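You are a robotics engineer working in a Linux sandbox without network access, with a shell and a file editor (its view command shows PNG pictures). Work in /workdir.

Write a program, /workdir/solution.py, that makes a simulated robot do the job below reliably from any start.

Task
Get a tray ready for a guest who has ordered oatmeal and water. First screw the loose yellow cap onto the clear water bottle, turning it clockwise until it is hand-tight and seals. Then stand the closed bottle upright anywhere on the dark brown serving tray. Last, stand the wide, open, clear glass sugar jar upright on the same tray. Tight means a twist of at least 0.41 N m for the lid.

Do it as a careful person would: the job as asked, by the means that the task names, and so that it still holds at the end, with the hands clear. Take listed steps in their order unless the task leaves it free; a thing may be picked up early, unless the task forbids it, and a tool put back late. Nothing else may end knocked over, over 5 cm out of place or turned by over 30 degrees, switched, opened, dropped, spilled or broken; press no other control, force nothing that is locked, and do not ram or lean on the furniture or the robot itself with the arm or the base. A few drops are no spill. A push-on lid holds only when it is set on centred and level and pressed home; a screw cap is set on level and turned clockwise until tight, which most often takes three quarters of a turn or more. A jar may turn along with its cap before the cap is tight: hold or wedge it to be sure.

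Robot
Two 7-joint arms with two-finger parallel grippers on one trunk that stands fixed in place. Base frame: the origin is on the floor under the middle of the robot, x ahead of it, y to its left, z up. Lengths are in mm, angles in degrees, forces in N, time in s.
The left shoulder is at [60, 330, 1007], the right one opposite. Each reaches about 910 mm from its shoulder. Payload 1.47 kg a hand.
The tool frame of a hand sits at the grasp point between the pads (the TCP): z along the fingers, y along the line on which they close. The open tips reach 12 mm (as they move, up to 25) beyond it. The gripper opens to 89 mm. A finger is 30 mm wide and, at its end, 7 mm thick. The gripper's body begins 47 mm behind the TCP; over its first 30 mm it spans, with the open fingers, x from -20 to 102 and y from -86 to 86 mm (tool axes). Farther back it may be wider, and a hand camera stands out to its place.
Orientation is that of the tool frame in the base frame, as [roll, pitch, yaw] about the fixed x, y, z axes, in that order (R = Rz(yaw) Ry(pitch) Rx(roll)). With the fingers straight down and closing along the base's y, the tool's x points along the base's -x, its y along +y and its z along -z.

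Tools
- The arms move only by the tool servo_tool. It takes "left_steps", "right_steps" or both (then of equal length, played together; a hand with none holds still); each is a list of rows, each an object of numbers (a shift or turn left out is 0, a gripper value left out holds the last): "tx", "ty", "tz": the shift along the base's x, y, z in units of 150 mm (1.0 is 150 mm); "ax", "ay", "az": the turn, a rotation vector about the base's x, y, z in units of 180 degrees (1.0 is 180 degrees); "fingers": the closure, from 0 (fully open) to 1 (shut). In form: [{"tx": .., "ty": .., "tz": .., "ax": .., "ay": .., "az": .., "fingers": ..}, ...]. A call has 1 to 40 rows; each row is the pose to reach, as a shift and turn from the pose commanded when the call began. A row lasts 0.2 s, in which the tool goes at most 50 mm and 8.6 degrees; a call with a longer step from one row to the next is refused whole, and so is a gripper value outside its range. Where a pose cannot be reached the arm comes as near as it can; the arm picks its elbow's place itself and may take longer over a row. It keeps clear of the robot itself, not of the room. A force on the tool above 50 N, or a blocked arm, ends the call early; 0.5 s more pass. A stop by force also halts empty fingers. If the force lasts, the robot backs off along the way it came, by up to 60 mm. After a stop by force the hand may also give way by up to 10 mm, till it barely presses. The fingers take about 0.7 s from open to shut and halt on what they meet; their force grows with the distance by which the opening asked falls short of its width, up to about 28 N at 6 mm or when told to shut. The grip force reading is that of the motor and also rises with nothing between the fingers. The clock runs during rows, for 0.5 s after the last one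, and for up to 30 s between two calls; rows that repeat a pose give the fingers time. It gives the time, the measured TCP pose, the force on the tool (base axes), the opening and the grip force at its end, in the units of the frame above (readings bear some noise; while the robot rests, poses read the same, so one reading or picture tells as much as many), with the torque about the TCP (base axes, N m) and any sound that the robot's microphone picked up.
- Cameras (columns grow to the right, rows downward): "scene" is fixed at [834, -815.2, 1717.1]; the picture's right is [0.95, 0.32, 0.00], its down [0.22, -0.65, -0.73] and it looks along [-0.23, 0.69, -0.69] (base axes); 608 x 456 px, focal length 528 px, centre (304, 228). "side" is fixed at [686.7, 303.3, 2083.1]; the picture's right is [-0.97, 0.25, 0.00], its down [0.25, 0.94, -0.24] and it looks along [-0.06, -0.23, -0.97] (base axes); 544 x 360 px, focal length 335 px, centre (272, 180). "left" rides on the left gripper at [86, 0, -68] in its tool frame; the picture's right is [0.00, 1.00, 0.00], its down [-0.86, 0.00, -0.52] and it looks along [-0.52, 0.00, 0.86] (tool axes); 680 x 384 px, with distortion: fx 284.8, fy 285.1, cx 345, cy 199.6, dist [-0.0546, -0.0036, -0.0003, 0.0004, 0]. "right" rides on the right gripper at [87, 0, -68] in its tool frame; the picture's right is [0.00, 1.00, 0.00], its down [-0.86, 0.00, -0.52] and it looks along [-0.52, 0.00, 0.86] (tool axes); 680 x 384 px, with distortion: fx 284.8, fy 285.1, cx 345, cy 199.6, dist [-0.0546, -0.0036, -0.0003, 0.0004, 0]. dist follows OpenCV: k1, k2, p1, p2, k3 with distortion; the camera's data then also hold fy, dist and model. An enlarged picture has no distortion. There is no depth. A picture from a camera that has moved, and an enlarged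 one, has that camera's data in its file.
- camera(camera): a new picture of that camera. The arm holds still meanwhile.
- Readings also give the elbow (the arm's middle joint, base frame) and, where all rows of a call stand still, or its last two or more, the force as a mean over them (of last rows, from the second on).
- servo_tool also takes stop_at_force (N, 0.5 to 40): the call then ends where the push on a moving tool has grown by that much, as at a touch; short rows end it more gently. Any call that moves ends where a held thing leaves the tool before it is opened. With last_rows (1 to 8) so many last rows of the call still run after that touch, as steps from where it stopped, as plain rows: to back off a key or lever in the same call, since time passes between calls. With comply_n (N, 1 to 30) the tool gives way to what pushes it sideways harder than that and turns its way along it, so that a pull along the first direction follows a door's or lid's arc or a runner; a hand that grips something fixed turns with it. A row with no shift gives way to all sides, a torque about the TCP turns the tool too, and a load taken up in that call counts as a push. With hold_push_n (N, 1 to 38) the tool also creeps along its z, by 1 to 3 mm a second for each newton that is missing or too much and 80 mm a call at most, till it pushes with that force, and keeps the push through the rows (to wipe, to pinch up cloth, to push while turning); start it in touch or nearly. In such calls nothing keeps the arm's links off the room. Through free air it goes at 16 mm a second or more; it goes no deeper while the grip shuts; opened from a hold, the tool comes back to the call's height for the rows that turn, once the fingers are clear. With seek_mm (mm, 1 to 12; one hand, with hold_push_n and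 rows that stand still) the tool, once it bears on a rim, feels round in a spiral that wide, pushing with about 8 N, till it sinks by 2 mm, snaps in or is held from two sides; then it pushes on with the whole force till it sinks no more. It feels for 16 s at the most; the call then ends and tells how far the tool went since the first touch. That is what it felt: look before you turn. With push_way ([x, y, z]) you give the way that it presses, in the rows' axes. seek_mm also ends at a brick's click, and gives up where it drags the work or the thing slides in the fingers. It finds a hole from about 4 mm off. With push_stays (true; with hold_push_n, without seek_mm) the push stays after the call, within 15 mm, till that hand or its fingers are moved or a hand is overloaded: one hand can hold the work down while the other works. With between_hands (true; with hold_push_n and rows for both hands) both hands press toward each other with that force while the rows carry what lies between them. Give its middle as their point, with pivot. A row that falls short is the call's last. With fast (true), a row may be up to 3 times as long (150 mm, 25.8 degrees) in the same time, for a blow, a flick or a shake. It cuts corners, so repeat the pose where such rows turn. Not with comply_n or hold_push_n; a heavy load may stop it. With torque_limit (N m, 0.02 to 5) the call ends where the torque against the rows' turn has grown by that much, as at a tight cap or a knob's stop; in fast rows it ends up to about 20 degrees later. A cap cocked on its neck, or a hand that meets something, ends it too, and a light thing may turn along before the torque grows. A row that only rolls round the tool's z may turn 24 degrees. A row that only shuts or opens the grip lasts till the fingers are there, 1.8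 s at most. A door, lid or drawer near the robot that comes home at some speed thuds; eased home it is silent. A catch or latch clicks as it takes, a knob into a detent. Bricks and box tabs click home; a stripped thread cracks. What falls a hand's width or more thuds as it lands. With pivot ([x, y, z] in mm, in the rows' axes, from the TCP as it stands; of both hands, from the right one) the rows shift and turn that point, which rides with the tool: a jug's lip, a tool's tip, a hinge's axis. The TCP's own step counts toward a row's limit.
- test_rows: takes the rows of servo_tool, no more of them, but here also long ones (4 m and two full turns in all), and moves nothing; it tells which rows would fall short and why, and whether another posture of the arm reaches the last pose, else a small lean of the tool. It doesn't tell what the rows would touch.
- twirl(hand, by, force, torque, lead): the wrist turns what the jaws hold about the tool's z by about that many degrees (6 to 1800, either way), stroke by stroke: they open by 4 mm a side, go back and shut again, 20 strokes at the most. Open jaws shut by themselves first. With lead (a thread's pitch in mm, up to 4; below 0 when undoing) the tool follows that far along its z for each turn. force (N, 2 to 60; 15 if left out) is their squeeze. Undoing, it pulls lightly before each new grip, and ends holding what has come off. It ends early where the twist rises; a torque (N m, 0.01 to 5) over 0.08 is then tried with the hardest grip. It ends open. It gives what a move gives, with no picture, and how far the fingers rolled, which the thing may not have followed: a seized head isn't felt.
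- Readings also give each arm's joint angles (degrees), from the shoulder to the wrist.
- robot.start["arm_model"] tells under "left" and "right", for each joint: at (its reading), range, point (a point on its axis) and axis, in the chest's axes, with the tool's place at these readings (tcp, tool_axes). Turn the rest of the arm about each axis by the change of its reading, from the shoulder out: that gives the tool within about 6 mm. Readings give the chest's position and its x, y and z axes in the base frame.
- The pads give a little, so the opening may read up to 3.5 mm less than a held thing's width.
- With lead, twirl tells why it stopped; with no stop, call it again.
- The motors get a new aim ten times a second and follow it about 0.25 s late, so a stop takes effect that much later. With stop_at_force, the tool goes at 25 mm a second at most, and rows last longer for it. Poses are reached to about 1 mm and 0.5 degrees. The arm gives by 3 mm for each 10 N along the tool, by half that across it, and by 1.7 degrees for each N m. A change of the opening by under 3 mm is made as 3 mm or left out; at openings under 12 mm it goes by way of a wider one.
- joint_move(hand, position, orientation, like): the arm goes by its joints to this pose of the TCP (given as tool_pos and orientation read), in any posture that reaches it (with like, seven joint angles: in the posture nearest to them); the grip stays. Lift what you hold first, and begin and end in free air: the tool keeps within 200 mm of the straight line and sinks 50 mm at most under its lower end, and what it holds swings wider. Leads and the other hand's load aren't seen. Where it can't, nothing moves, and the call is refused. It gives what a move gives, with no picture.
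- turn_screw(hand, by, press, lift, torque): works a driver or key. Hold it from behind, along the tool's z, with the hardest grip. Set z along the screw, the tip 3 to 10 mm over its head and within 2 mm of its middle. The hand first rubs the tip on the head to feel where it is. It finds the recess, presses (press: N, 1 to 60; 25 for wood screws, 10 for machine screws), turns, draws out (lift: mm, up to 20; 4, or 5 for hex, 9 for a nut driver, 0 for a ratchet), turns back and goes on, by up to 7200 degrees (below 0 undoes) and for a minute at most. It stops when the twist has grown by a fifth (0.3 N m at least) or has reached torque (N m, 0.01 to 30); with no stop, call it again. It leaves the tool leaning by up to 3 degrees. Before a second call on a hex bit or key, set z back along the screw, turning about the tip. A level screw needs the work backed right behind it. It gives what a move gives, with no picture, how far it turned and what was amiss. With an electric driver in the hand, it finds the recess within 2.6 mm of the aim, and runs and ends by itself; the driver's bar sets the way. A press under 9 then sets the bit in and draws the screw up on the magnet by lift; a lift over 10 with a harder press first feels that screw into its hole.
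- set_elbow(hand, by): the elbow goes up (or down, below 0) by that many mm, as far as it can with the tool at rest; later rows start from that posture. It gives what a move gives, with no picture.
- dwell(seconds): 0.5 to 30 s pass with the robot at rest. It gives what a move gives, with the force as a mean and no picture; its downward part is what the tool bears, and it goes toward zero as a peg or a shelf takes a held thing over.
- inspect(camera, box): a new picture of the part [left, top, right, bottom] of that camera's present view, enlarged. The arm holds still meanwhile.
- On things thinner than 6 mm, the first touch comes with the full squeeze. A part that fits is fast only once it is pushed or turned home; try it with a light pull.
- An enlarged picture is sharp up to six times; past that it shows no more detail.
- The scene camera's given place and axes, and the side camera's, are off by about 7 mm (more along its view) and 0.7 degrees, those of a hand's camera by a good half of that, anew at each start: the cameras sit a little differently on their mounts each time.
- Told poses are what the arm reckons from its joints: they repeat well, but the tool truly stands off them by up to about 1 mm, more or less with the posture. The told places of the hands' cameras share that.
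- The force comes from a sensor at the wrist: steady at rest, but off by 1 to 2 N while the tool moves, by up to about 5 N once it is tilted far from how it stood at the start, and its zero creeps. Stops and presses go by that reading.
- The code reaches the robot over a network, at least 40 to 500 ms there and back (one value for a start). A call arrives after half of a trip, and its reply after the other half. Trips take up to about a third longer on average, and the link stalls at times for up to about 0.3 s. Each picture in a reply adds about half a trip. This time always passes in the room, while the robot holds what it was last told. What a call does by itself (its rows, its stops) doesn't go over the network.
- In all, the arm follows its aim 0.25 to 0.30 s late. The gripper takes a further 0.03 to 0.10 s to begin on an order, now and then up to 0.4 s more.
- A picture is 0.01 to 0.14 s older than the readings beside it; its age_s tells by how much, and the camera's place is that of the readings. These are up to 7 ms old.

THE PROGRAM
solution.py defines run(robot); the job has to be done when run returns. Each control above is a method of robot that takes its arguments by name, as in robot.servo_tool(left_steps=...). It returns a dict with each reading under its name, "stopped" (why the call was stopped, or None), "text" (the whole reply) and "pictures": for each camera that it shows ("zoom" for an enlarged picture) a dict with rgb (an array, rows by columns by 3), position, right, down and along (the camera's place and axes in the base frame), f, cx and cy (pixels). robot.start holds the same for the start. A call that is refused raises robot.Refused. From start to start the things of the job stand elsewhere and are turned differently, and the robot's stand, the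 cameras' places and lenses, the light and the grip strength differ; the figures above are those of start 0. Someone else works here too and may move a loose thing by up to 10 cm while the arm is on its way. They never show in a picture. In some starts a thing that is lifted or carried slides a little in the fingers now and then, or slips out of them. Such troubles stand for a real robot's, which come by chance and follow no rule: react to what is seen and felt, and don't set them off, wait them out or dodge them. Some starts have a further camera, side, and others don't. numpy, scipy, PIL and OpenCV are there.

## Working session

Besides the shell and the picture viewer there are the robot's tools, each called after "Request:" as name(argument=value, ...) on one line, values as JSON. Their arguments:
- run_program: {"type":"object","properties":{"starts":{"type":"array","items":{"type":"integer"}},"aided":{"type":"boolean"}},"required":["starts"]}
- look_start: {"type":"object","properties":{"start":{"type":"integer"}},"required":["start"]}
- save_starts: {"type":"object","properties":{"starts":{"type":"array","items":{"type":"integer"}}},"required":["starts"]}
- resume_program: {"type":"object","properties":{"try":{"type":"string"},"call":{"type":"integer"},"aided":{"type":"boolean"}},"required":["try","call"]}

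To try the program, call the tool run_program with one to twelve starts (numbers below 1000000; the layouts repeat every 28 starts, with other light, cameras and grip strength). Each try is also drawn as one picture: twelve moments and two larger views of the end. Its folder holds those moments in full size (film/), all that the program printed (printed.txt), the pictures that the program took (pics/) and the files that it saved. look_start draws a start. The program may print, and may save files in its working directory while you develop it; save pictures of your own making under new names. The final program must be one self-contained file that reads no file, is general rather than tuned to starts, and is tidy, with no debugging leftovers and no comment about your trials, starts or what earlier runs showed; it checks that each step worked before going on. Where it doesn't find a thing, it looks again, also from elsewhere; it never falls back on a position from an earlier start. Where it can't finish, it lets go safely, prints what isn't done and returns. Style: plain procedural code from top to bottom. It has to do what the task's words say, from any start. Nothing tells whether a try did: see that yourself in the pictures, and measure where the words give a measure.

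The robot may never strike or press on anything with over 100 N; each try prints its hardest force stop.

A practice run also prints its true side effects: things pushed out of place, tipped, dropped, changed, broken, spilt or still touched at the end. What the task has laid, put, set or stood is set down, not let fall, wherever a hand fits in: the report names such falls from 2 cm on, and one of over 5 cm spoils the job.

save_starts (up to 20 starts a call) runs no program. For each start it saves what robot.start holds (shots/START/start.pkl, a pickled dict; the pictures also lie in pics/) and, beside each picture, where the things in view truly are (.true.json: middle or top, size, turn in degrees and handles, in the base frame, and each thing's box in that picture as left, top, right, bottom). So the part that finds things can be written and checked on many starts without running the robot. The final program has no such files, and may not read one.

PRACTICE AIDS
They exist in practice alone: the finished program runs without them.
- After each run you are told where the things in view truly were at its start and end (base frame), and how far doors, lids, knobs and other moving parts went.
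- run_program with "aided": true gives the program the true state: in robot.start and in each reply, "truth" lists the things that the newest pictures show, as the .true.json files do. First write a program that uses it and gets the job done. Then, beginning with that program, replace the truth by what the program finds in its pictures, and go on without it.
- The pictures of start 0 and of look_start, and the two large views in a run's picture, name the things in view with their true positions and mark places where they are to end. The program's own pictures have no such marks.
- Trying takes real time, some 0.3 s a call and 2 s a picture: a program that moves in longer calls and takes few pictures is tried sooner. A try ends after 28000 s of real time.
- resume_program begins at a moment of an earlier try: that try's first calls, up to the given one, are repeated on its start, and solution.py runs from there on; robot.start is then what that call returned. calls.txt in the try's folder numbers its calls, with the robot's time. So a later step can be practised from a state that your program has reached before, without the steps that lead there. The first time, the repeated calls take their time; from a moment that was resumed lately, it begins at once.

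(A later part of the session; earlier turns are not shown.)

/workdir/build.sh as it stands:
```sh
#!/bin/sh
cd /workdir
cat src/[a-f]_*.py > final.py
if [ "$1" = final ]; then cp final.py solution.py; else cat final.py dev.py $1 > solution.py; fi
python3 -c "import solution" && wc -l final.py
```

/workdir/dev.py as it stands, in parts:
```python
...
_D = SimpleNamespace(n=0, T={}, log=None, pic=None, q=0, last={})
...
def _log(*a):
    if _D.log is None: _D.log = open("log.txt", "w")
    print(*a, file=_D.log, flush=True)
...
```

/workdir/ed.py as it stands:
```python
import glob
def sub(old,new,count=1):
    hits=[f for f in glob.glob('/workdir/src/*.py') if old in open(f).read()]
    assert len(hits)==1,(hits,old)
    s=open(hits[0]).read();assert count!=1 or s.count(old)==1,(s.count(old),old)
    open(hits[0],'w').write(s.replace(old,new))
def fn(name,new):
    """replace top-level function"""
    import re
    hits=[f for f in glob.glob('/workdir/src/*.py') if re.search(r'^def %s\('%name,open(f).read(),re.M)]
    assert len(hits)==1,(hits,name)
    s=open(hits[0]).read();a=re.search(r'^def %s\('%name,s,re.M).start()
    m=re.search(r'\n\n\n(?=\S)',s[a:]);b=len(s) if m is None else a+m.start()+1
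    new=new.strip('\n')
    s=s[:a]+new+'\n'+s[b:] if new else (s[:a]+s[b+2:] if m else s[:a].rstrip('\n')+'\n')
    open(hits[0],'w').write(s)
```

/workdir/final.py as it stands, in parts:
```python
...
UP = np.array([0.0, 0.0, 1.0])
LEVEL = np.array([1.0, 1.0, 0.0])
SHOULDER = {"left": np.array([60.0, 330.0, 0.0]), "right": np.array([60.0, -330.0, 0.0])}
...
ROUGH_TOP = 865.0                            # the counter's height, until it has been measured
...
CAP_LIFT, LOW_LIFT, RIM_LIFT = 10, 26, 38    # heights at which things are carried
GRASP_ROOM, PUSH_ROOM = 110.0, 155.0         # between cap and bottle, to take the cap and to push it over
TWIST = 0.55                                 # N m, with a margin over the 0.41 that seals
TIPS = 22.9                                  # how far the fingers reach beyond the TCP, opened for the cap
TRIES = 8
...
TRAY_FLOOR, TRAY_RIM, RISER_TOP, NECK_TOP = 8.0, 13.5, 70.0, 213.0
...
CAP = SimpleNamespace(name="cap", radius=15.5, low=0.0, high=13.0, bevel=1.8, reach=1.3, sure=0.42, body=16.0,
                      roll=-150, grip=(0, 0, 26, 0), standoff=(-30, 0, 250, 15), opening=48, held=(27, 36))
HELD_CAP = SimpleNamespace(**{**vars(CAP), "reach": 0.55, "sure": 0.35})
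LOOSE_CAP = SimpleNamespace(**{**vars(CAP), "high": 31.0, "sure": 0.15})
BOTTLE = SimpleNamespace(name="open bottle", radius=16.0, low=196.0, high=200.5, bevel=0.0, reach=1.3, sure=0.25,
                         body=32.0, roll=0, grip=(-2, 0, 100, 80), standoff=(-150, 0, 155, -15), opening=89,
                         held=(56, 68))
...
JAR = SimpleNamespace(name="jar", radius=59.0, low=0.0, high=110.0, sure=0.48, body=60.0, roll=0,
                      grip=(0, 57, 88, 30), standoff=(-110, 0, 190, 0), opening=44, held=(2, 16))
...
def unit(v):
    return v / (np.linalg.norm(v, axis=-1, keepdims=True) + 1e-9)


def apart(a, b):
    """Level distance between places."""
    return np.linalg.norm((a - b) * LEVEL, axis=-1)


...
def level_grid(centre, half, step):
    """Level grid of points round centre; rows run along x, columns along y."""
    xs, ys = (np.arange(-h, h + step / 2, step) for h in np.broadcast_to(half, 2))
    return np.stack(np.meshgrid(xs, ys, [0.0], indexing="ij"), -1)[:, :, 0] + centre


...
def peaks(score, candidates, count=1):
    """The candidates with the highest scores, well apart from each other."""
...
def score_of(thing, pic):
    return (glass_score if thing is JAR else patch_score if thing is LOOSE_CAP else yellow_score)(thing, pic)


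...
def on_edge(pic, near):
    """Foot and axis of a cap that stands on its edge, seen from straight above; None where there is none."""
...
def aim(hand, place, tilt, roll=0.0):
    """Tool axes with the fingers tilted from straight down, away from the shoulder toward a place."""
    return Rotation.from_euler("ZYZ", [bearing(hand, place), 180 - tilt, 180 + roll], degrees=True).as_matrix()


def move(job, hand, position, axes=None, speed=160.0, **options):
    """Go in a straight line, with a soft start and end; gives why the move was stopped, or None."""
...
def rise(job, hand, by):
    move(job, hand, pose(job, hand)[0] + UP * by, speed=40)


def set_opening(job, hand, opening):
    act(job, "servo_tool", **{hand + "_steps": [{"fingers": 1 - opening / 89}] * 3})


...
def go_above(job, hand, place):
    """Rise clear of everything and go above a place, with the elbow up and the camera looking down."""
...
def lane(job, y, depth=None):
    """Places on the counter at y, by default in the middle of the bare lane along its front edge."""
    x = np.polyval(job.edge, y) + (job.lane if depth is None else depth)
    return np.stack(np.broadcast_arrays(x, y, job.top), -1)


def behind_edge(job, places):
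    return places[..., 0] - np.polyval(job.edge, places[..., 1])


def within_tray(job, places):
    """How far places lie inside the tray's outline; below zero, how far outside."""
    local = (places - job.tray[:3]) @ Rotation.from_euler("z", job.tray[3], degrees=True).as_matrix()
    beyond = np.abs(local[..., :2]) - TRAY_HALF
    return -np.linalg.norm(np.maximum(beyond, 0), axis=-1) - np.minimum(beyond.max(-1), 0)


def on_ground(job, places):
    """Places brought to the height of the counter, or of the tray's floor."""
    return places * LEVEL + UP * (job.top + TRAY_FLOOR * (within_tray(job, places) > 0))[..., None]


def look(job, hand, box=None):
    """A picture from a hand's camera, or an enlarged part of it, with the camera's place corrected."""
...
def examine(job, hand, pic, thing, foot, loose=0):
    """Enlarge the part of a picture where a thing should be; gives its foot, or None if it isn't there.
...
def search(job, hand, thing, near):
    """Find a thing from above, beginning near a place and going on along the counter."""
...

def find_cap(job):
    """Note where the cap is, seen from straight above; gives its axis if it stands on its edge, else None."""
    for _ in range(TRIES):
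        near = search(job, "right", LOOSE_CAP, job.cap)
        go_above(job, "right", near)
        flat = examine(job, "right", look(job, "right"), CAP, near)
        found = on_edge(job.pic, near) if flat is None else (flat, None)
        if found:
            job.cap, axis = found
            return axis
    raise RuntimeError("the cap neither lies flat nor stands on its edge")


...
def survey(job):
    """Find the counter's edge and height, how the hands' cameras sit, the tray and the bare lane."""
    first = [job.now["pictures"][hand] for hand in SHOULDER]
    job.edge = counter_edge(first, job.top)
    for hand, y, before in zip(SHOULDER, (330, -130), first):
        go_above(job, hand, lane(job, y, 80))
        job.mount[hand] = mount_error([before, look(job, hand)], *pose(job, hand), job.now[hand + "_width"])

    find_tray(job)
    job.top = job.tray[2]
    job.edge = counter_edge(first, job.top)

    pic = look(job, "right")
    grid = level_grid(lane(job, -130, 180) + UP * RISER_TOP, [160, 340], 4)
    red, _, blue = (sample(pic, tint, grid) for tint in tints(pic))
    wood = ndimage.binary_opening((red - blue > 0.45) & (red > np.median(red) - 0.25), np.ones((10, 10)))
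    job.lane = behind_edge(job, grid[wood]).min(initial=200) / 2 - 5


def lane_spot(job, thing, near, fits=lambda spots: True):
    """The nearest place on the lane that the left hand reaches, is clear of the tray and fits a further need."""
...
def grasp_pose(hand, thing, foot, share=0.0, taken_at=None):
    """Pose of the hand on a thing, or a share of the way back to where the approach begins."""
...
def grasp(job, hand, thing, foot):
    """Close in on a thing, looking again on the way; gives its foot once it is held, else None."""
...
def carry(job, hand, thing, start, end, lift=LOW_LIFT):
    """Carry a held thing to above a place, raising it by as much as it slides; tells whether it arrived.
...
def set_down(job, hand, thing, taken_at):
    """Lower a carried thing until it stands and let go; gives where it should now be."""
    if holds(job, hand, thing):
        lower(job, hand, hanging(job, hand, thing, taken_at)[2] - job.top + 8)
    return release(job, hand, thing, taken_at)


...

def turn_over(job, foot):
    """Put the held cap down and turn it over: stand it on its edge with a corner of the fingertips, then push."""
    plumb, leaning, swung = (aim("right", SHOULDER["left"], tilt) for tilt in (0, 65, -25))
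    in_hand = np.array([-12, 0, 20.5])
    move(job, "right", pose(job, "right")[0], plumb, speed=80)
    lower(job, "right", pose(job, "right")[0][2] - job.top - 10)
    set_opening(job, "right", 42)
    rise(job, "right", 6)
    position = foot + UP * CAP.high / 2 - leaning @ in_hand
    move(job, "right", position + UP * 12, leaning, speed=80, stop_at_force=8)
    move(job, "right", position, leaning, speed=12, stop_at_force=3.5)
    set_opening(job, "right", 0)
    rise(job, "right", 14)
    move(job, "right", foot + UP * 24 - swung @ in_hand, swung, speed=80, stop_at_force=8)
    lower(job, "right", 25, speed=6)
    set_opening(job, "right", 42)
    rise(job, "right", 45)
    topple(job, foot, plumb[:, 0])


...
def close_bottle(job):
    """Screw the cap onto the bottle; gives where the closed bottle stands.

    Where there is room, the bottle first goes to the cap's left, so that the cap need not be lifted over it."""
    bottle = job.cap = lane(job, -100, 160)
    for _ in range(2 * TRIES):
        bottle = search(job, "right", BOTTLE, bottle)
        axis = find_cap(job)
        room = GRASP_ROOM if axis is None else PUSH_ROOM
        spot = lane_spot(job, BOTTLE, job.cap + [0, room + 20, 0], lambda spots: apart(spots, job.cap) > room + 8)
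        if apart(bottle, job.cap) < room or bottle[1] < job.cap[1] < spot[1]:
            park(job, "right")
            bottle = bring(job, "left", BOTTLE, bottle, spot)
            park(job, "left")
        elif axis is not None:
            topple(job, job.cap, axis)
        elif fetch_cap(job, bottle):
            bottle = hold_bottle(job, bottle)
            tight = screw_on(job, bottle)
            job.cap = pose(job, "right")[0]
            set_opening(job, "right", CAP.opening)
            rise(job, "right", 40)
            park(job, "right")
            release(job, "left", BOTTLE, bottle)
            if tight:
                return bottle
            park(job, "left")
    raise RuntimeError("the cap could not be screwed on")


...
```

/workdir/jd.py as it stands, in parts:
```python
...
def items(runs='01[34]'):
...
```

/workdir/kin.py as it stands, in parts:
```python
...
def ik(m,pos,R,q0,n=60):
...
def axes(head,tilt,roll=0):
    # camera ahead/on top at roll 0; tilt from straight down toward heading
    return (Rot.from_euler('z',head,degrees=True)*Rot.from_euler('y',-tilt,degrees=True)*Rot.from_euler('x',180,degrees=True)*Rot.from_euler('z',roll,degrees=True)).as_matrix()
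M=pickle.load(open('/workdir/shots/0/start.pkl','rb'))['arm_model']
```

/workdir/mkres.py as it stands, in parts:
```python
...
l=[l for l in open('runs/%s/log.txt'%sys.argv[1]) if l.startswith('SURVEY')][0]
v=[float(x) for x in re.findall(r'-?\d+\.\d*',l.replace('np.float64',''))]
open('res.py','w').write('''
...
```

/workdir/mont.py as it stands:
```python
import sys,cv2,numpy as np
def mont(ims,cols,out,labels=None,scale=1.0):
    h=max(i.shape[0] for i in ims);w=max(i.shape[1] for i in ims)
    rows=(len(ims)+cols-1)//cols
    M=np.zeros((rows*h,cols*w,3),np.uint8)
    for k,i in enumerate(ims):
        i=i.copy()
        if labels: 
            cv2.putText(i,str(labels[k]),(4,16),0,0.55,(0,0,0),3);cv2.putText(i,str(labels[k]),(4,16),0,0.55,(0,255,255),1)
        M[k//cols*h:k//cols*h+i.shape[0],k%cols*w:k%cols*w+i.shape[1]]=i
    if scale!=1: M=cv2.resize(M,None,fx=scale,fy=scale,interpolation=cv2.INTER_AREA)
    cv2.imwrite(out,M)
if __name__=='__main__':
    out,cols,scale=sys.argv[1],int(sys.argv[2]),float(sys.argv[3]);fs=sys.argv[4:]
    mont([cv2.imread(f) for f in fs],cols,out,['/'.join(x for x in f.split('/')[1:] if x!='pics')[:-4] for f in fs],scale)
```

View /workdir/runs/027_start711/film.png

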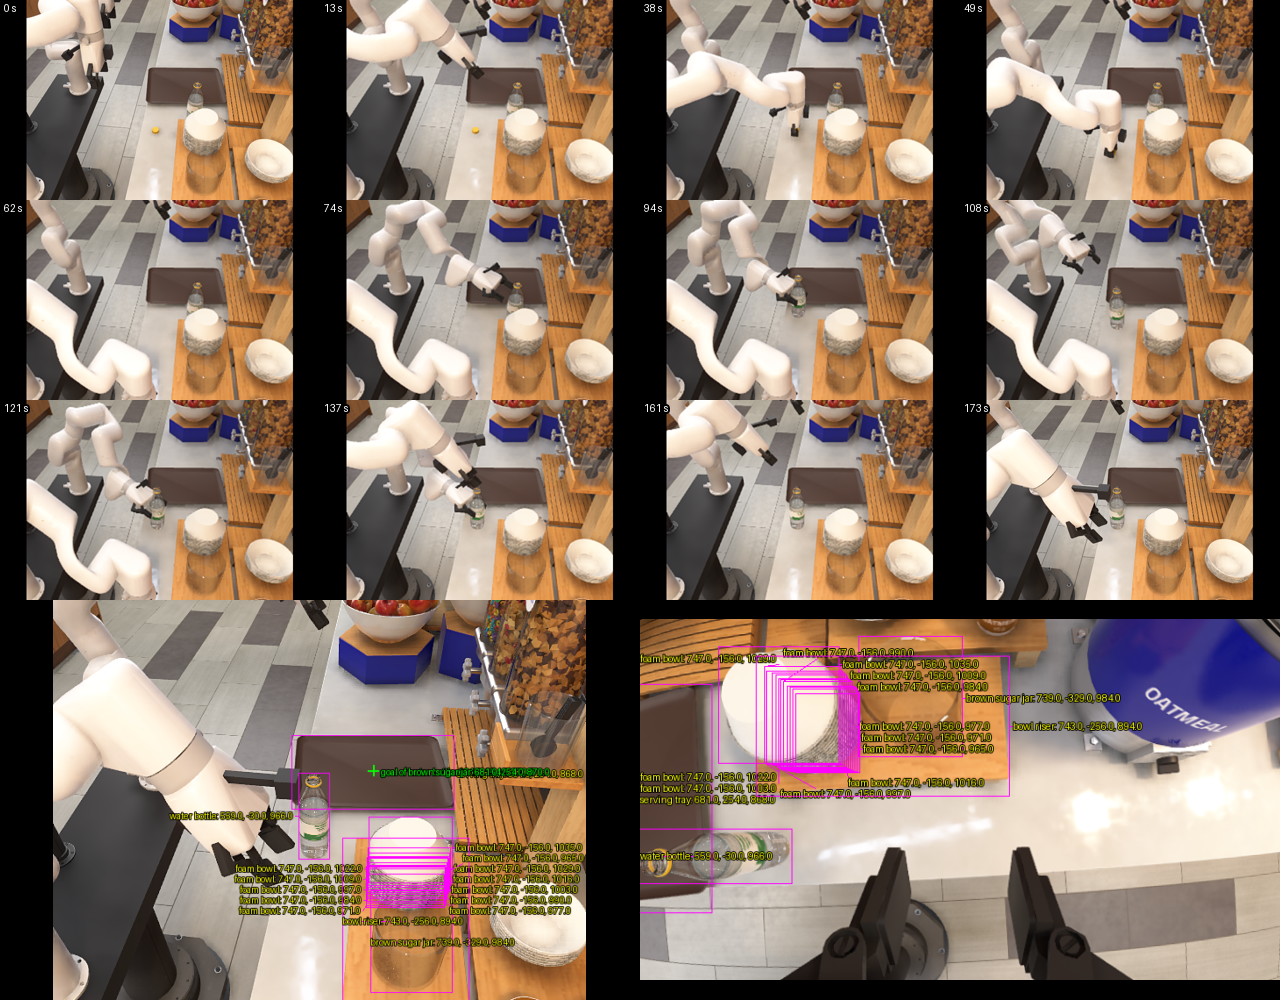

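```bash
cd /workdir && python3 - <<'E'
import cv2,numpy as np
d='runs/027_start711/pics/'
ims=[cv2.imread(d+f'{n}_right.png') for n in (109,113,118,124,129,135)]
cv2.imwrite('v.png',np.vstack([np.hstack(ims[i:i+2]) for i in (0,2,4)]))
E
```

```text
(no output)
```

View /workdir/v.png

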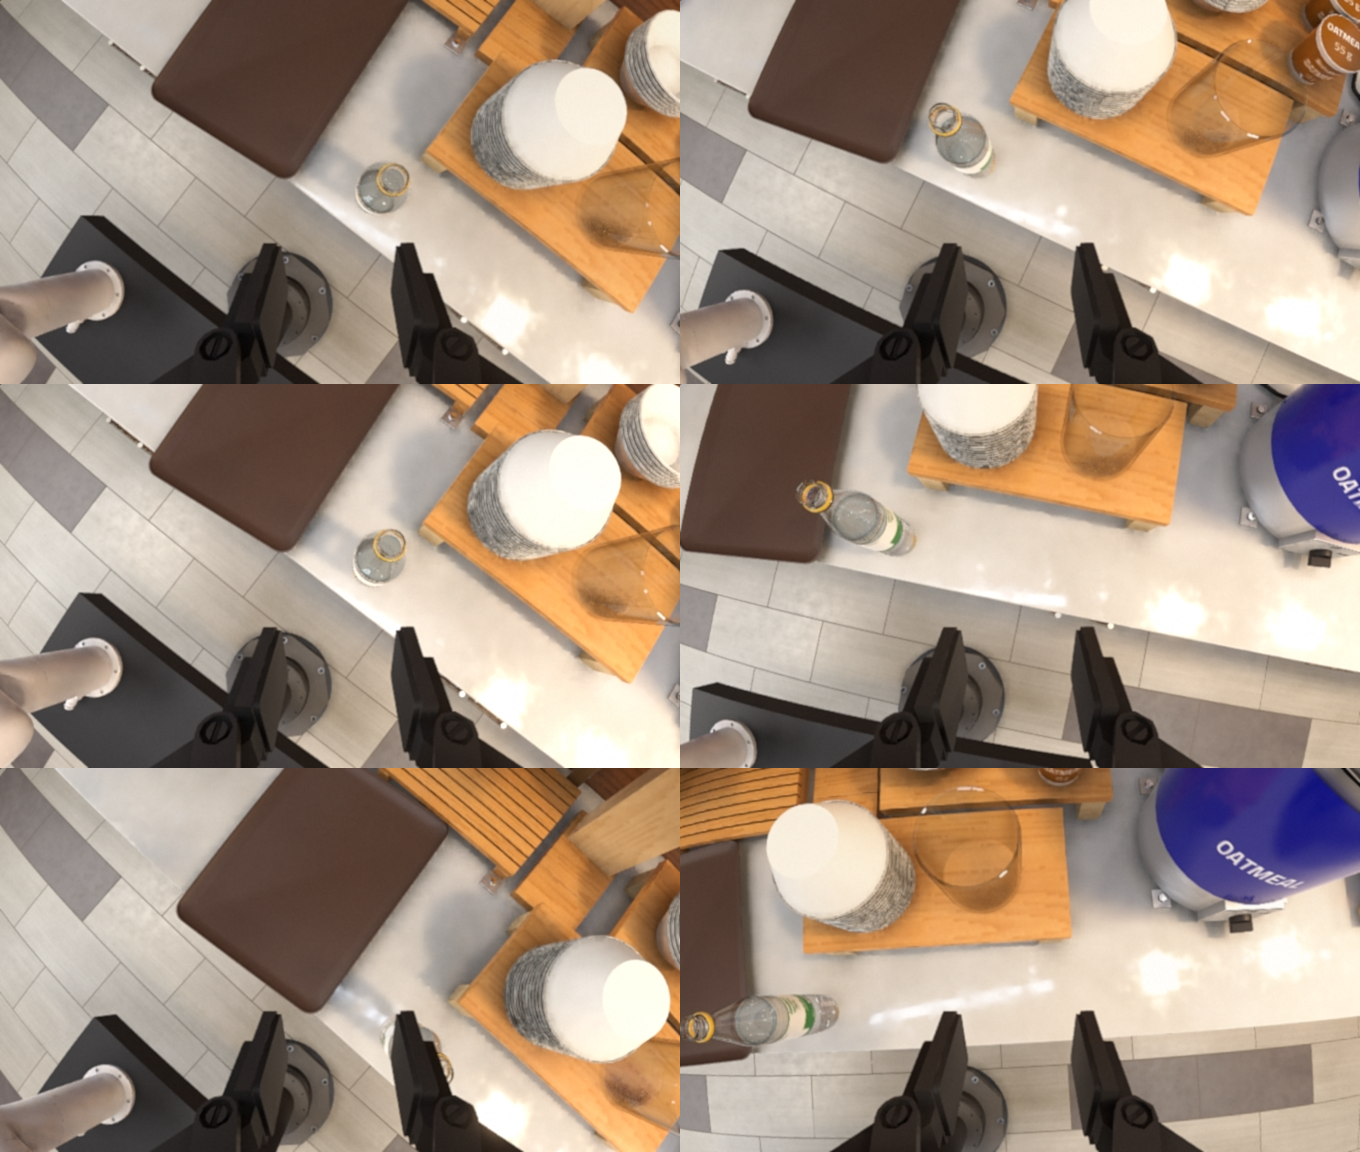

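```bash
cd /workdir && cat > res.py <<'E'


def run(robot):
    job = SimpleNamespace(robot=robot, now=dict(robot.start), top=860.0, mount=dict.fromkeys(SHOULDER, np.zeros(3)))
    at = np.array([500., -230, 1000])
    move(job, "right", at, aim("right", at + [300, 30, 0], 75))
    look(job, "right")
    at = np.array([470., -230, 915])
    move(job, "right", at, aim("right", at + [300, 30, 0], 90), speed=60, stop_at_force=5)
    cv2.imwrite("low.png", look(job, "right")["rgb"][:, :, ::-1])
    cv2.imwrite("lowz.png", look(job, "right", [100, 40, 600, 260])["rgb"][:, :, ::-1])
    print(_D.T.get("lid"))
E
./build.sh res.py
```

```text
801 final.py
```

Request:
resume_program(try="027_start711", call=114, aided=true)

```text
start 711: the program ran to its end; ended at 184 s after 5 calls; force stops 0; side effects: none; picture: runs/028_start711/film.png
truly, at the start (base frame, mm): water bottle middle [721.0, 16.0, 966.0], turned 43.0 degrees; serving tray middle [681.0, 254.0, 868.0], turned -176.0 degrees; brown sugar jar middle [739.0, -329.0, 984.0], turned 17.0 degrees; lid middle [555.0, -69.0, 866.0], turned 178.0 degrees; foam bowl middle [747.0, -156.0, 1035.0], turned -7.0 degrees; foam bowl middle [747.0, -156.0, 1029.0], turned -7.0 degrees; foam bowl middle [747.0, -156.0, 1022.0], turned -7.0 degrees; foam bowl middle [747.0, -156.0, 1016.0], turned -7.0 degrees; foam bowl middle [747.0, -156.0, 1009.0], turned -7.0 degrees; foam bowl middle [747.0, -156.0, 1003.0], turned -7.0 degrees; foam bowl middle [747.0, -156.0, 997.0], turned -7.0 degrees; foam bowl middle [747.0, -156.0, 990.0], turned -7.0 degrees; foam bowl middle [747.0, -156.0, 984.0], turned -7.0 degrees; foam bowl middle [747.0, -156.0, 977.0], turned -7.0 degrees; foam bowl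 middle [747.0, -156.0, 971.0], turned -7.0 degrees; foam bowl middle [747.0, -156.0, 965.0], turned -7.0 degrees
truly, at the end (base frame, mm): water bottle middle [559.0, -30.0, 966.0], turned 33.0 degrees; serving tray middle [681.0, 254.0, 868.0], turned -176.0 degrees; brown sugar jar middle [739.0, -329.0, 984.0], turned 17.0 degrees; lid middle [685.0, -202.0, 866.0], turned 161.0 degrees; bowl riser middle [743.0, -256.0, 894.0], turned -92.0 degrees; foam bowl middle [747.0, -156.0, 952.0], turned -7.0 degrees; foam bowl middle [747.0, -156.0, 958.0], turned -7.0 degrees; foam bowl middle [747.0, -156.0, 965.0], turned -7.0 degrees; foam bowl middle [747.0, -156.0, 971.0], turned -7.0 degrees; foam bowl middle [747.0, -156.0, 977.0], turned -7.0 degrees; foam bowl middle [747.0, -156.0, 984.0], turned -7.0 degrees; foam bowl middle [747.0, -156.0, 990.0], turned -7.0 degrees; foam bowl middle [747.0, -156.0, 997.0], turned -7.0 degrees; foam bowl middle [747.0, -156.0, 1003.0], turned -7.0 degrees; foam bowl middle [747.0, -156.0, 1009.0], turned -7.0 degrees; foam bowl middle [747.0, -156.0, 1016.0], turned -7.0 degrees
truly, parts that move: berry flakes knob turns from 0 (shut) to 360 (open) degrees: 0 at the start, 0 to 0 on the way, 0 at the end; fruit rings knob turns from 0 (shut) to 360 (open) degrees: 0 at the start, 0 to 0 on the way, 0 at the end; oatmeal kettle dial turns from 0 (shut) to 140 (open) degrees: 70 at the start, 70 to 70 on the way, 70 at the end
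{'name': 'lid', 'centre': [685.0, -202.0, 866.0], 'size': [32.0, 32.0, 13.0], 'yaw': 161.0, 'tilt': 0, 'foot_top_z': [859.0, 872.0]}
```

```bash
cd /workdir && cp sol_027.py solution.py && d=$(ls -d runs/028* | head -1) && python3 -c "
import cv2,numpy as np
a,b=cv2.imread('$d/low.png'),cv2.imread('$d/lowz.png')
cv2.imwrite('v.png',np.vstack([a,cv2.resize(b,(a.shape[1],b.shape[0]*a.shape[1]//b.shape[1]))]))"
```

```text
(no output)
```

View /workdir/v.png

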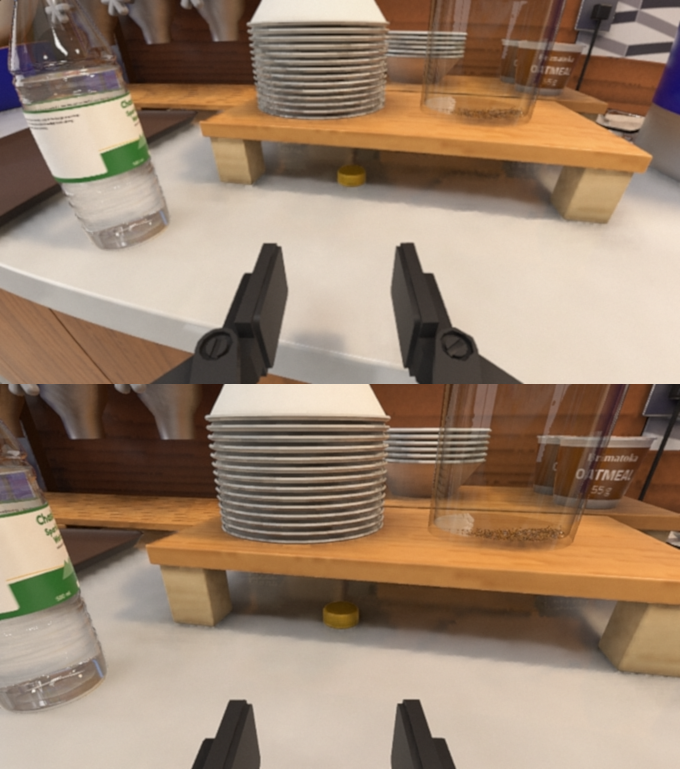

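```bash
cd /workdir; cat > t14.py <<'E'
import re,glob,numpy as np
exec(open('final.py').read())
np.set_printoptions(precision=0,suppress=True)
num=lambda s:np.array([float(x) for x in re.findall(r'-?\d+\.\d*',s)])
for f in sorted(glob.glob('runs/0[12]*/log.txt')):
    L=open(f).read().split('\n'); top=None
    for i,l in enumerate(L):
        if l.startswith('SURVEY'): top=num(l)[0]
        if 'held thing left' in l and ' R [' in l and re.search('screw_on|fetch_cap|seat|close_bottle',l):
            p=num(l.split(' R [')[1].split(']')[0]); q=None; tl=None
            for m in L[i+1:i+90]:
                if q is None and 'right cap ok' in m: q=num(m.split('[')[1])
                if 'TRUE lid' in m and q is not None and tl is None: tl=num(m)[3]
            ax=aim('right',p,0,-150)
            print(f[5:-8], l.split()[2][-24:], 'at',p[:2],'h %.0f'%(p[2]-26-(top or 865)),'toolx',np.round(ax[:2,0],1).tolist(),'went',None if q is None else q[:2]-p[:2],'tilt',tl)
E
python3 t14.py; python3 - <<'E'
import json,glob,numpy as np
for r in ('027_start504','027_start681','027_start740','023_start366'):
    L=open(f'/workdir/runs/{r}/calls.txt').read().split('\n')
    print(r,len(L))
E
sed -n 1,40p kin.py
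```

```text
014_start0 close_bottle/carry/move at [ 549. -194.] h 19 toolx [-1.0, 0.3] went [24. 44.] tilt 0.0
014_start19 close_bottle/move at [ 562. -438.] h 259 toolx [-0.7, 0.7] went None tilt None
015_start0 ose_bottle/screw_on/move at [ 556. -189.] h 175 toolx [-1.0, 0.2] went [-37. -12.] tilt 180.0
015_start19 close_bottle/carry/move at [ 550. -130.] h 24 toolx [-1.0, 0.1] went [-10.   6.] tilt 0.0
015_start19 close_bottle/carry/move at [ 558. -280.] h 25 toolx [-0.9, 0.4] went [-10.  19.] tilt 0.0
015_start25 close_bottle/carry/move at [ 656. -250.] h 24 toolx [-0.9, 0.4] went [ 1. 13.] tilt 0.0
016_start0 fetch_cap/turn_over/move at [ 582. -438.] h 20 toolx [-0.7, 0.7] went [-23.  10.] tilt 180.0
018_start0 fetch_cap/carry/move at [ 540. -373.] h 23 toolx [-0.8, 0.6] went [ 7. 14.] tilt 179.0
019_start11 fetch_cap/carry/move at [ 546. -223.] h 24 toolx [-1.0, 0.3] went None tilt None
019_start17 fetch_cap/turn_over/move at [ 587. -447.] h 24 toolx [-0.7, 0.7] went [  4. -27.] tilt 180.0
019_start17 ap/turn_over/set_opening at [ 587. -459.] h 3 toolx [-0.7, 0.7] went [-8.  5.] tilt 180.0
019_start17 fetch_cap/carry/move at [ 595. -470.] h 18 toolx [-0.7, 0.7] went [ 9. -4.] tilt 180.0
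022_start27 ose_bottle/screw_on/move at [ 619. -340.] h 90 toolx [-0.9, 0.5] went [  0. -37.] tilt 0.0
022_start27 ose_bottle/screw_on/move at [ 617. -317.] h 108 toolx [-0.9, 0.5] went [ 16. -40.] tilt 0.0
026_start26 ose_bottle/screw_on/move at [ 535. -236.] h 10 toolx [-0.9, 0.3] went [  5. -28.] tilt 0.0
026_start264 ose_bottle/screw_on/move at [ 533. -136.] h 83 toolx [-1.0, 0.1] went [ 33. -24.] tilt 180.0
027_start504 316
027_start681 297
027_start740 371
023_start366 283
import numpy as np,pickle
from scipy.spatial.transform import Rotation as Rot
from scipy.optimize import least_squares
def fk(m,q,pts=False):
    R=np.eye(3);t=np.zeros(3);P=[];A=[]
    for p,a,d in zip(np.array(m['point']),np.array(m['axis']),np.radians(np.array(q)-m['at'])):
        P.append(R@p+t+[0,0,1007]);A.append(R@a)
        r=Rot.from_rotvec(a/np.linalg.norm(a)*d).as_matrix()
        t=t+R@(p-r@p);R=R@r
    pos=R@m['tcp']+t+[0,0,1007];ax=R@np.array(m['tool_axes']).T
    return (pos,ax,np.array(P),np.array(A)) if pts else (pos,ax)
def ik(m,pos,R,q0,n=60):
    q=np.array(q0,float);lo,hi=np.array(m['range']).T
    for i in range(n):
        p,r,P,A=fk(m,q,True)
        e=np.r_[(pos-p)/300,Rot.from_matrix(R@r.T).as_rotvec()]
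        if np.linalg.norm(e)<1e-3:break
        J=np.vstack([np.cross(A,p-P).T/300,A.T])
        dq=J.T@np.linalg.solve(J@J.T+2e-3*np.eye(6),e)
        dq*=min(1,0.25/np.abs(dq).max())
        q=np.clip(q+np.degrees(dq),lo+2,hi-2)
    return q,np.linalg.norm(e)*300
def axes(head,tilt,roll=0):
    # camera ahead/on top at roll 0; tilt from straight down toward heading
    return (Rot.from_euler('z',head,degrees=True)*Rot.from_euler('y',-tilt,degrees=True)*Rot.from_euler('x',180,degrees=True)*Rot.from_euler('z',roll,degrees=True)).as_matrix()
M=pickle.load(open('/workdir/shots/0/start.pkl','rb'))['arm_model']
```

```bash
cd /workdir && cat > t15.py <<'E'
import json,glob,numpy as np,re,os
from kin import *
np.set_printoptions(precision=0,suppress=True,linewidth=200)
out=[]
for s in range(28):
    T={}
    for f in glob.glob(f'shots/{s}/pics/*.true.json')+glob.glob(f'shots/{s}/*.true.json'):
        j=json.load(open(f)); j=j if isinstance(j,list) else j.get('things',j)
        for t in j: T.setdefault(t['name'],t)
    for f in glob.glob(f'runs/0[12]*_start{s}/w0[0-2]*.pkl'):
        for k,t in pickle.load(open(f,'rb'))['T'].items(): T.setdefault(k,t)
    if 'bowl riser' not in T or 'lid' not in T: continue
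    r=T['bowl riser']; a=np.radians(r['yaw']+90); n=np.array([np.cos(a),np.sin(a)]); m=np.array([-n[1],n[0]])
    d=min(r['size'][:2])/2; c=np.array(r['centre'][:2])
    rel=lambda t:((np.array(t['centre'][:2])-c)@n+d)
    out.append((s,round(rel(T['lid'])),round(rel(T['foam bowl'])-T['foam bowl']['size'][0]/2) if 'foam bowl' in T else None,round(rel(T['brown sugar jar'])-60) if 'brown sugar jar' in T else None))
print(r['size'],out)
for x in (390,420,450,500,560,700):
  row=[]
  for y in (-60,-170,-330,-450):
    b=np.degrees(np.arctan2(y+330,x-60)); q,e=ik(M['right'],np.array([x,y,1225.]),axes(b,35),[b,0,0,100,0,45,0])
    for k in np.linspace(0,1,8): q,e=ik(M['right'],np.array([x,y,1225-k*(295 if x<600 else 340)]),axes(b,35+37*k),q)
    row.append(f'{e:.0f} {q[1::2]}')
  print(x,row)
print(M['right']['range'])
E
python3 t15.py; grep -h SURVEY runs/02[256]*/log.txt | sed 's/np.float64//g' | awk '{printf "%s/%d ", $5, substr($8,2)}'
```

```text
75.8/488 78.9/478 74.8/460 83.3/509 75.4/509 74.2/481 80.2/449 80.0/478 76.9/482 79.7/505 80.1/488 83.3/509 74.3/481 78.5/569 77.0/482 76.6/464 79.7/505 79.4/514 80.4/475 77.9/462 74.6/460 76.0/456 80.0/478 77.0/482 76.6/464 80.6/481 Traceback (most recent call last):
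  File "/workdir/t15.py", line 17, in <module>
    print(r['size'],out)
          ^
NameError: name 'r' is not defined. Did you mean: 're'?
```

```bash
cd /workdir && ls shots shots/1 | head -50 | tr '\n' ' '; find . -name "*.true.json" | head -3; f=$(find . -name "*.true.json" | head -1); head -c 500 $f; cat data.py | head -20
```

```text
shots: 0 1 10 11 12 13 14 15 16 17 18 19 2 20 21 22 23 24 25 26 27 28 29 3 30 31 32 33 34 35 36 37 38 39 4 5 6 7 8 9  shots/1: pics start.pkl ./shots/3/pics/000_side.true.json
./shots/3/pics/000_scene.true.json
./shots/3/pics/000_right.true.json
{"time_s": 0.0, "things": [{"name": "water bottle", "centre": [674.0, -61.0, 981.0], "size": [64.0, 64.0, 213.0], "yaw": -164.0, "tilt": 0, "foot_top_z": [874.0, 1087.0], "box": [255, 189, 279, 215]}, {"name": "serving tray", "centre": [692.0, 275.0, 883.0], "size": [400.0, 300.0, 18.0], "yaw": 82.0, "tilt": 0, "foot_top_z": [874.0, 892.0], "box": [296, 170, 461, 319]}, {"name": "brown sugar jar", "centre": [665.0, -495.0, 999.0], "size": [120.0, 116.0, 110.0], "yaw": 12.0, "tilt": 0, "foot_top_import pickle,glob,json,numpy as np,cv2
from scipy.spatial.transform import Rotation
from mont import mont
np.set_printoptions(precision=1,suppress=True,linewidth=200)
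ST=[1,3,4,6,8,12,13,14,19,25,26,27]
def L(s,n): return pickle.load(open(f'runs/010_start{s}/{n}.pkl','rb'))
def tool(p,h): return np.array(p['state'][h+'_tool_pos']),Rotation.from_euler('xyz',p['state'][h+'_orientation'],degrees=True).as_matrix()
def foot(s,n):
    t=L(s,'kz')['state']['T'][n];return np.array(t['centre'][:2]+[t['foot_top_z'][0]])
ME=pickle.load(open('me.pkl','rb'))
def C(s,n):
    h='left' if n in('sl','fl') else 'right';p=L(s,n);p['position']=p['position']+tool(p,h)[1]@ME[s,h];return p
```

```bash
cd /workdir && python3 - <<'E'
s=open('t15.py').read()
s=s.replace("    if 'bowl riser' not in T","""    for f in glob.glob(f'runs/010_start{s}/kz.pkl'):
        for k,t in pickle.load(open(f,'rb'))['state']['T'].items(): T.setdefault(k,t)
    if 'bowl riser' not in T""")
open('t15.py','w').write(s)
E
python3 t15.py
```

```text
[400.0, 200.0, 70.0] [(1, -95, 25, 62), (3, -94, 26, 14), (4, -96, 25, -11), (6, -94, 27, 33), (8, -96, 26, 33), (12, -94, 27, 3), (13, -95, 26, -6), (14, -94, 27, 50), (19, -96, 26, 4), (25, -97, 25, 64), (26, -95, 26, 69), (27, -94, 27, 44)]
390 ['0 [ 13. 171. -76.]', '25 [ 10. 179. -84.]', '281 [-114.  179.   33.]', '51 [ 10. 179. -86.]']
420 ['0 [ 14. 167. -73.]', '0 [ 11. 177. -80.]', '36 [ 10. 179. -85.]', '5 [ 11. 179. -82.]']
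450 ['0 [ 16. 163. -71.]', '0 [ 12. 172. -77.]', '0 [ 11. 178. -81.]', '0 [ 12. 175. -78.]']
500 ['0 [ 19. 155. -66.]', '0 [ 15. 164. -71.]', '0 [ 13. 169. -74.]', '0 [ 14. 166. -73.]']
560 ['0 [ 24. 145. -60.]', '0 [ 20. 153. -65.]', '0 [ 18. 158. -68.]', '0 [ 19. 155. -66.]']
700 ['0 [ 44. 115. -51.]', '0 [ 40. 123. -56.]', '0 [ 39. 127. -58.]', '0 [ 40. 125. -57.]']
[[-175.0, 175.0], [-116.0, 118.0], [-175.0, 175.0], [-3.0, 181.0], [-175.0, 175.0], [-95.0, 178.0], [-175.0, 175.0]]
```

```bash
cd /workdir && cat > e7.py <<'E'
from ed import *
sub('''LOOSE_CAP = SimpleNamespace(**{**vars(CAP), "high": 31.0, "sure": 0.15})''','''LOOSE_CAP = SimpleNamespace(**{**vars(CAP), "high": 31.0, "sure": 0.15, "roll": 0, "grip": (-13, 0, 23.5, 75)})''')
sub('''# between cap and bottle, to take the cap and to push it over''','''# between cap and bottle, to take the cap and to push or pull it''')
sub('''def within_tray(job, places):''','''def under_riser(job, place):
    """How far a place lies behind the riser's front edge; below zero, how far before it."""
    return behind_edge(job, place) - job.riser


def stooping_spot(job, place):
    """Where the right hand goes low to look or reach toward a place: as far out as the elbow bends."""
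    forward = unit((place - SHOULDER["right"]) * LEVEL)
    return place - forward * min(behind_edge(job, place) + 30, apart(place, SHOULDER["right"]) - 450)


def within_tray(job, places):''')
sub('''    job.lane = behind_edge(job, grid[wood]).min(initial=200) / 2 - 5
''','''    job.riser = behind_edge(job, grid[wood]).min(initial=200)
    job.lane = job.riser / 2 - 5
''')
fn('search','''def scan(job, hand, thing, y):
    """Look for a thing on the stretch of the counter about y; gives its foot, or None."""
    pic = look(job, hand)
    feet = on_ground(job, level_grid(lane(job, y, 170), [180, 340], 3 if thing is JAR else 2))
    if thing is JAR:
        feet = np.vstack([feet, feet + UP * RISER_TOP])
    for foot in peaks(score_of(thing, pic), feet, 3):
        found = examine(job, hand, pic, thing, foot)
        if found is not None:
            return found
    return None


def search(job, hand, thing, near, low_views=()):
    """Find a thing from above, beginning near a place and going on along the counter, then from low down."""
    for shift in ([0, 0, 0], [-50, 110, 0], [-50, -110, 0], [70, 220, 0], [70, -220, 0]):
        place = near + shift
        place[1] = np.clip(place[1], *((-130, 560) if hand == "left" else (-460, 90)))
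        go_above(job, hand, lane(job, place[1], np.clip(behind_edge(job, place) - 90, -30, 150)))
        found = scan(job, hand, thing, place[1])
        if found is not None:
            return found
    for place in low_views:
        stoop(job, place)
        found = scan(job, hand, CAP, place[1])
        if found is not None:
            return found
    raise RuntimeError(f"the {thing.name} is not to be seen standing on the counter")


def stoop(job, place):
    """Bring the right hand down by the counter's edge, with its fingers nearly level and toward a place."""
    spot = stooping_spot(job, place)
    go_above(job, "right", spot)
    move(job, "right", spot + UP * 65, grasp_pose("right", LOOSE_CAP, place)[1], speed=100)
''')
fn('find_cap','''def find_cap(job, bottle):
    """Note where the cap is; gives its axis if it stands on its edge out on the lane, else None."""
    low_views = [place for place in lane(job, np.array([-280, -100, -440]), job.riser)
                 if apart(stooping_spot(job, place), bottle) > PUSH_ROOM]
    for _ in range(TRIES):
        job.cap = search(job, "right", LOOSE_CAP, job.cap, low_views)
        if under_riser(job, job.cap) > -RISER_ROOM:
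            return None
        go_above(job, "right", job.cap)
        flat = examine(job, "right", look(job, "right"), CAP, job.cap)
        found = on_edge(job.pic, job.cap) if flat is None else (flat, None)
        if found:
            job.cap, axis = found
            return axis
    raise RuntimeError("the cap neither lies flat nor stands on its edge")
''')
sub('''TWIST = 0.55 ''','''RISER_ROOM, RISER_REACH = 45.0, 58.0         # to take the cap before the riser; the fingers' reach under it
TWIST = 0.55 ''')
sub('''def turn_over(job, foot):''','''def draw_out(job):
    """Pull the cap from by or under the riser onto the lane, with a corner of the fingertips."""
    if under_riser(job, job.cap) > RISER_REACH:
        raise RuntimeError("the cap lies out of the fingers' reach")
    set_opening(job, "right", CAP.opening)
    stoop(job, job.cap)
    position, axes = grasp_pose("right", LOOSE_CAP, job.cap)
    back = unit(axes[:, 2] * LEVEL) * (job.lane - behind_edge(job, job.cap))
    move(job, "right", position + back + UP * 6, axes, speed=25, stop_at_force=4)
    move(job, "right", position, axes, speed=20, stop_at_force=4)
    set_opening(job, "right", 0)
    move(job, "right", position + back + UP * 2, axes, speed=25, stop_at_force=4)
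    set_opening(job, "right", CAP.opening)
    rise(job, "right", 100)
    job.cap = job.cap + back


def turn_over(job, foot):''')
sub('''        axis = find_cap(job)
        room = GRASP_ROOM if axis is None else PUSH_ROOM
        spot = lane_spot(job, BOTTLE, job.cap + [0, room + 20, 0], lambda spots: apart(spots, job.cap) > room + 8)
        if apart(bottle, job.cap) < room or bottle[1] < job.cap[1] < spot[1]:
''','''        axis = find_cap(job, bottle)
        by_riser = under_riser(job, job.cap) > -RISER_ROOM
        work = lane(job, job.cap[1]) if by_riser else job.cap
        room = PUSH_ROOM if by_riser or axis is not None else GRASP_ROOM
        spot = lane_spot(job, BOTTLE, work + [0, room + 20, 0], lambda spots: apart(spots, work) > room + 8)
        if apart(bottle, work) < room or bottle[1] < work[1] < spot[1]:
''')
sub('''        elif axis is not None:
''','''        elif by_riser:
            draw_out(job)
        elif axis is not None:
''')
E
python3 e7.py && cat > res.py <<'E'


def run(robot):
    job = SimpleNamespace(robot=robot, now=dict(robot.start), top=ROUGH_TOP, mount=dict.fromkeys(SHOULDER, np.zeros(3)))
    try:
        survey(job)
        bottle = job.cap = lane(job, -100, 160)
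        bottle = search(job, "right", BOTTLE, bottle)
        find_cap(job, bottle)
        _log("RISER", job.riser, "cap", under_riser(job, job.cap))
        start = grasp(job, "right", CAP, job.cap)
        job.top += start[2] - job.cap[2]
        cases = {43: (-130, 44), -16: (-50, 15), 53: (-280, -25), -164: (-220, 30), -2: (-30, -20)}
        dy, depth = cases[int(_D.T["water bottle"]["yaw"])]
        at = lane(job, start[1] + dy)
        carry(job, "right", CAP, start, at, 10)
        at = set_down(job, "right", CAP, start)
        stoop(job, at)
        position, axes = grasp_pose("right", LOOSE_CAP, at)
        move(job, "right", position, axes, speed=25, stop_at_force=4)
        set_opening(job, "right", 0)
        fw = unit(axes[:, 2] * LEVEL)
        move(job, "right", position + fw * (depth - under_riser(job, at)) / fw[0] + UP * 1.5, axes, speed=25, stop_at_force=4)
        set_opening(job, "right", 48)
        move(job, "right", position + UP * 5, axes, speed=40)
        rise(job, "right", 100)
        _log("PLACED")
        close_bottle(job)
    except Exception:
        _log(traceback.format_exc()); print(traceback.format_exc()[-200:])
E
./build.sh res.py; awk 'length>120' final.py
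```

```text
859 final.py
```

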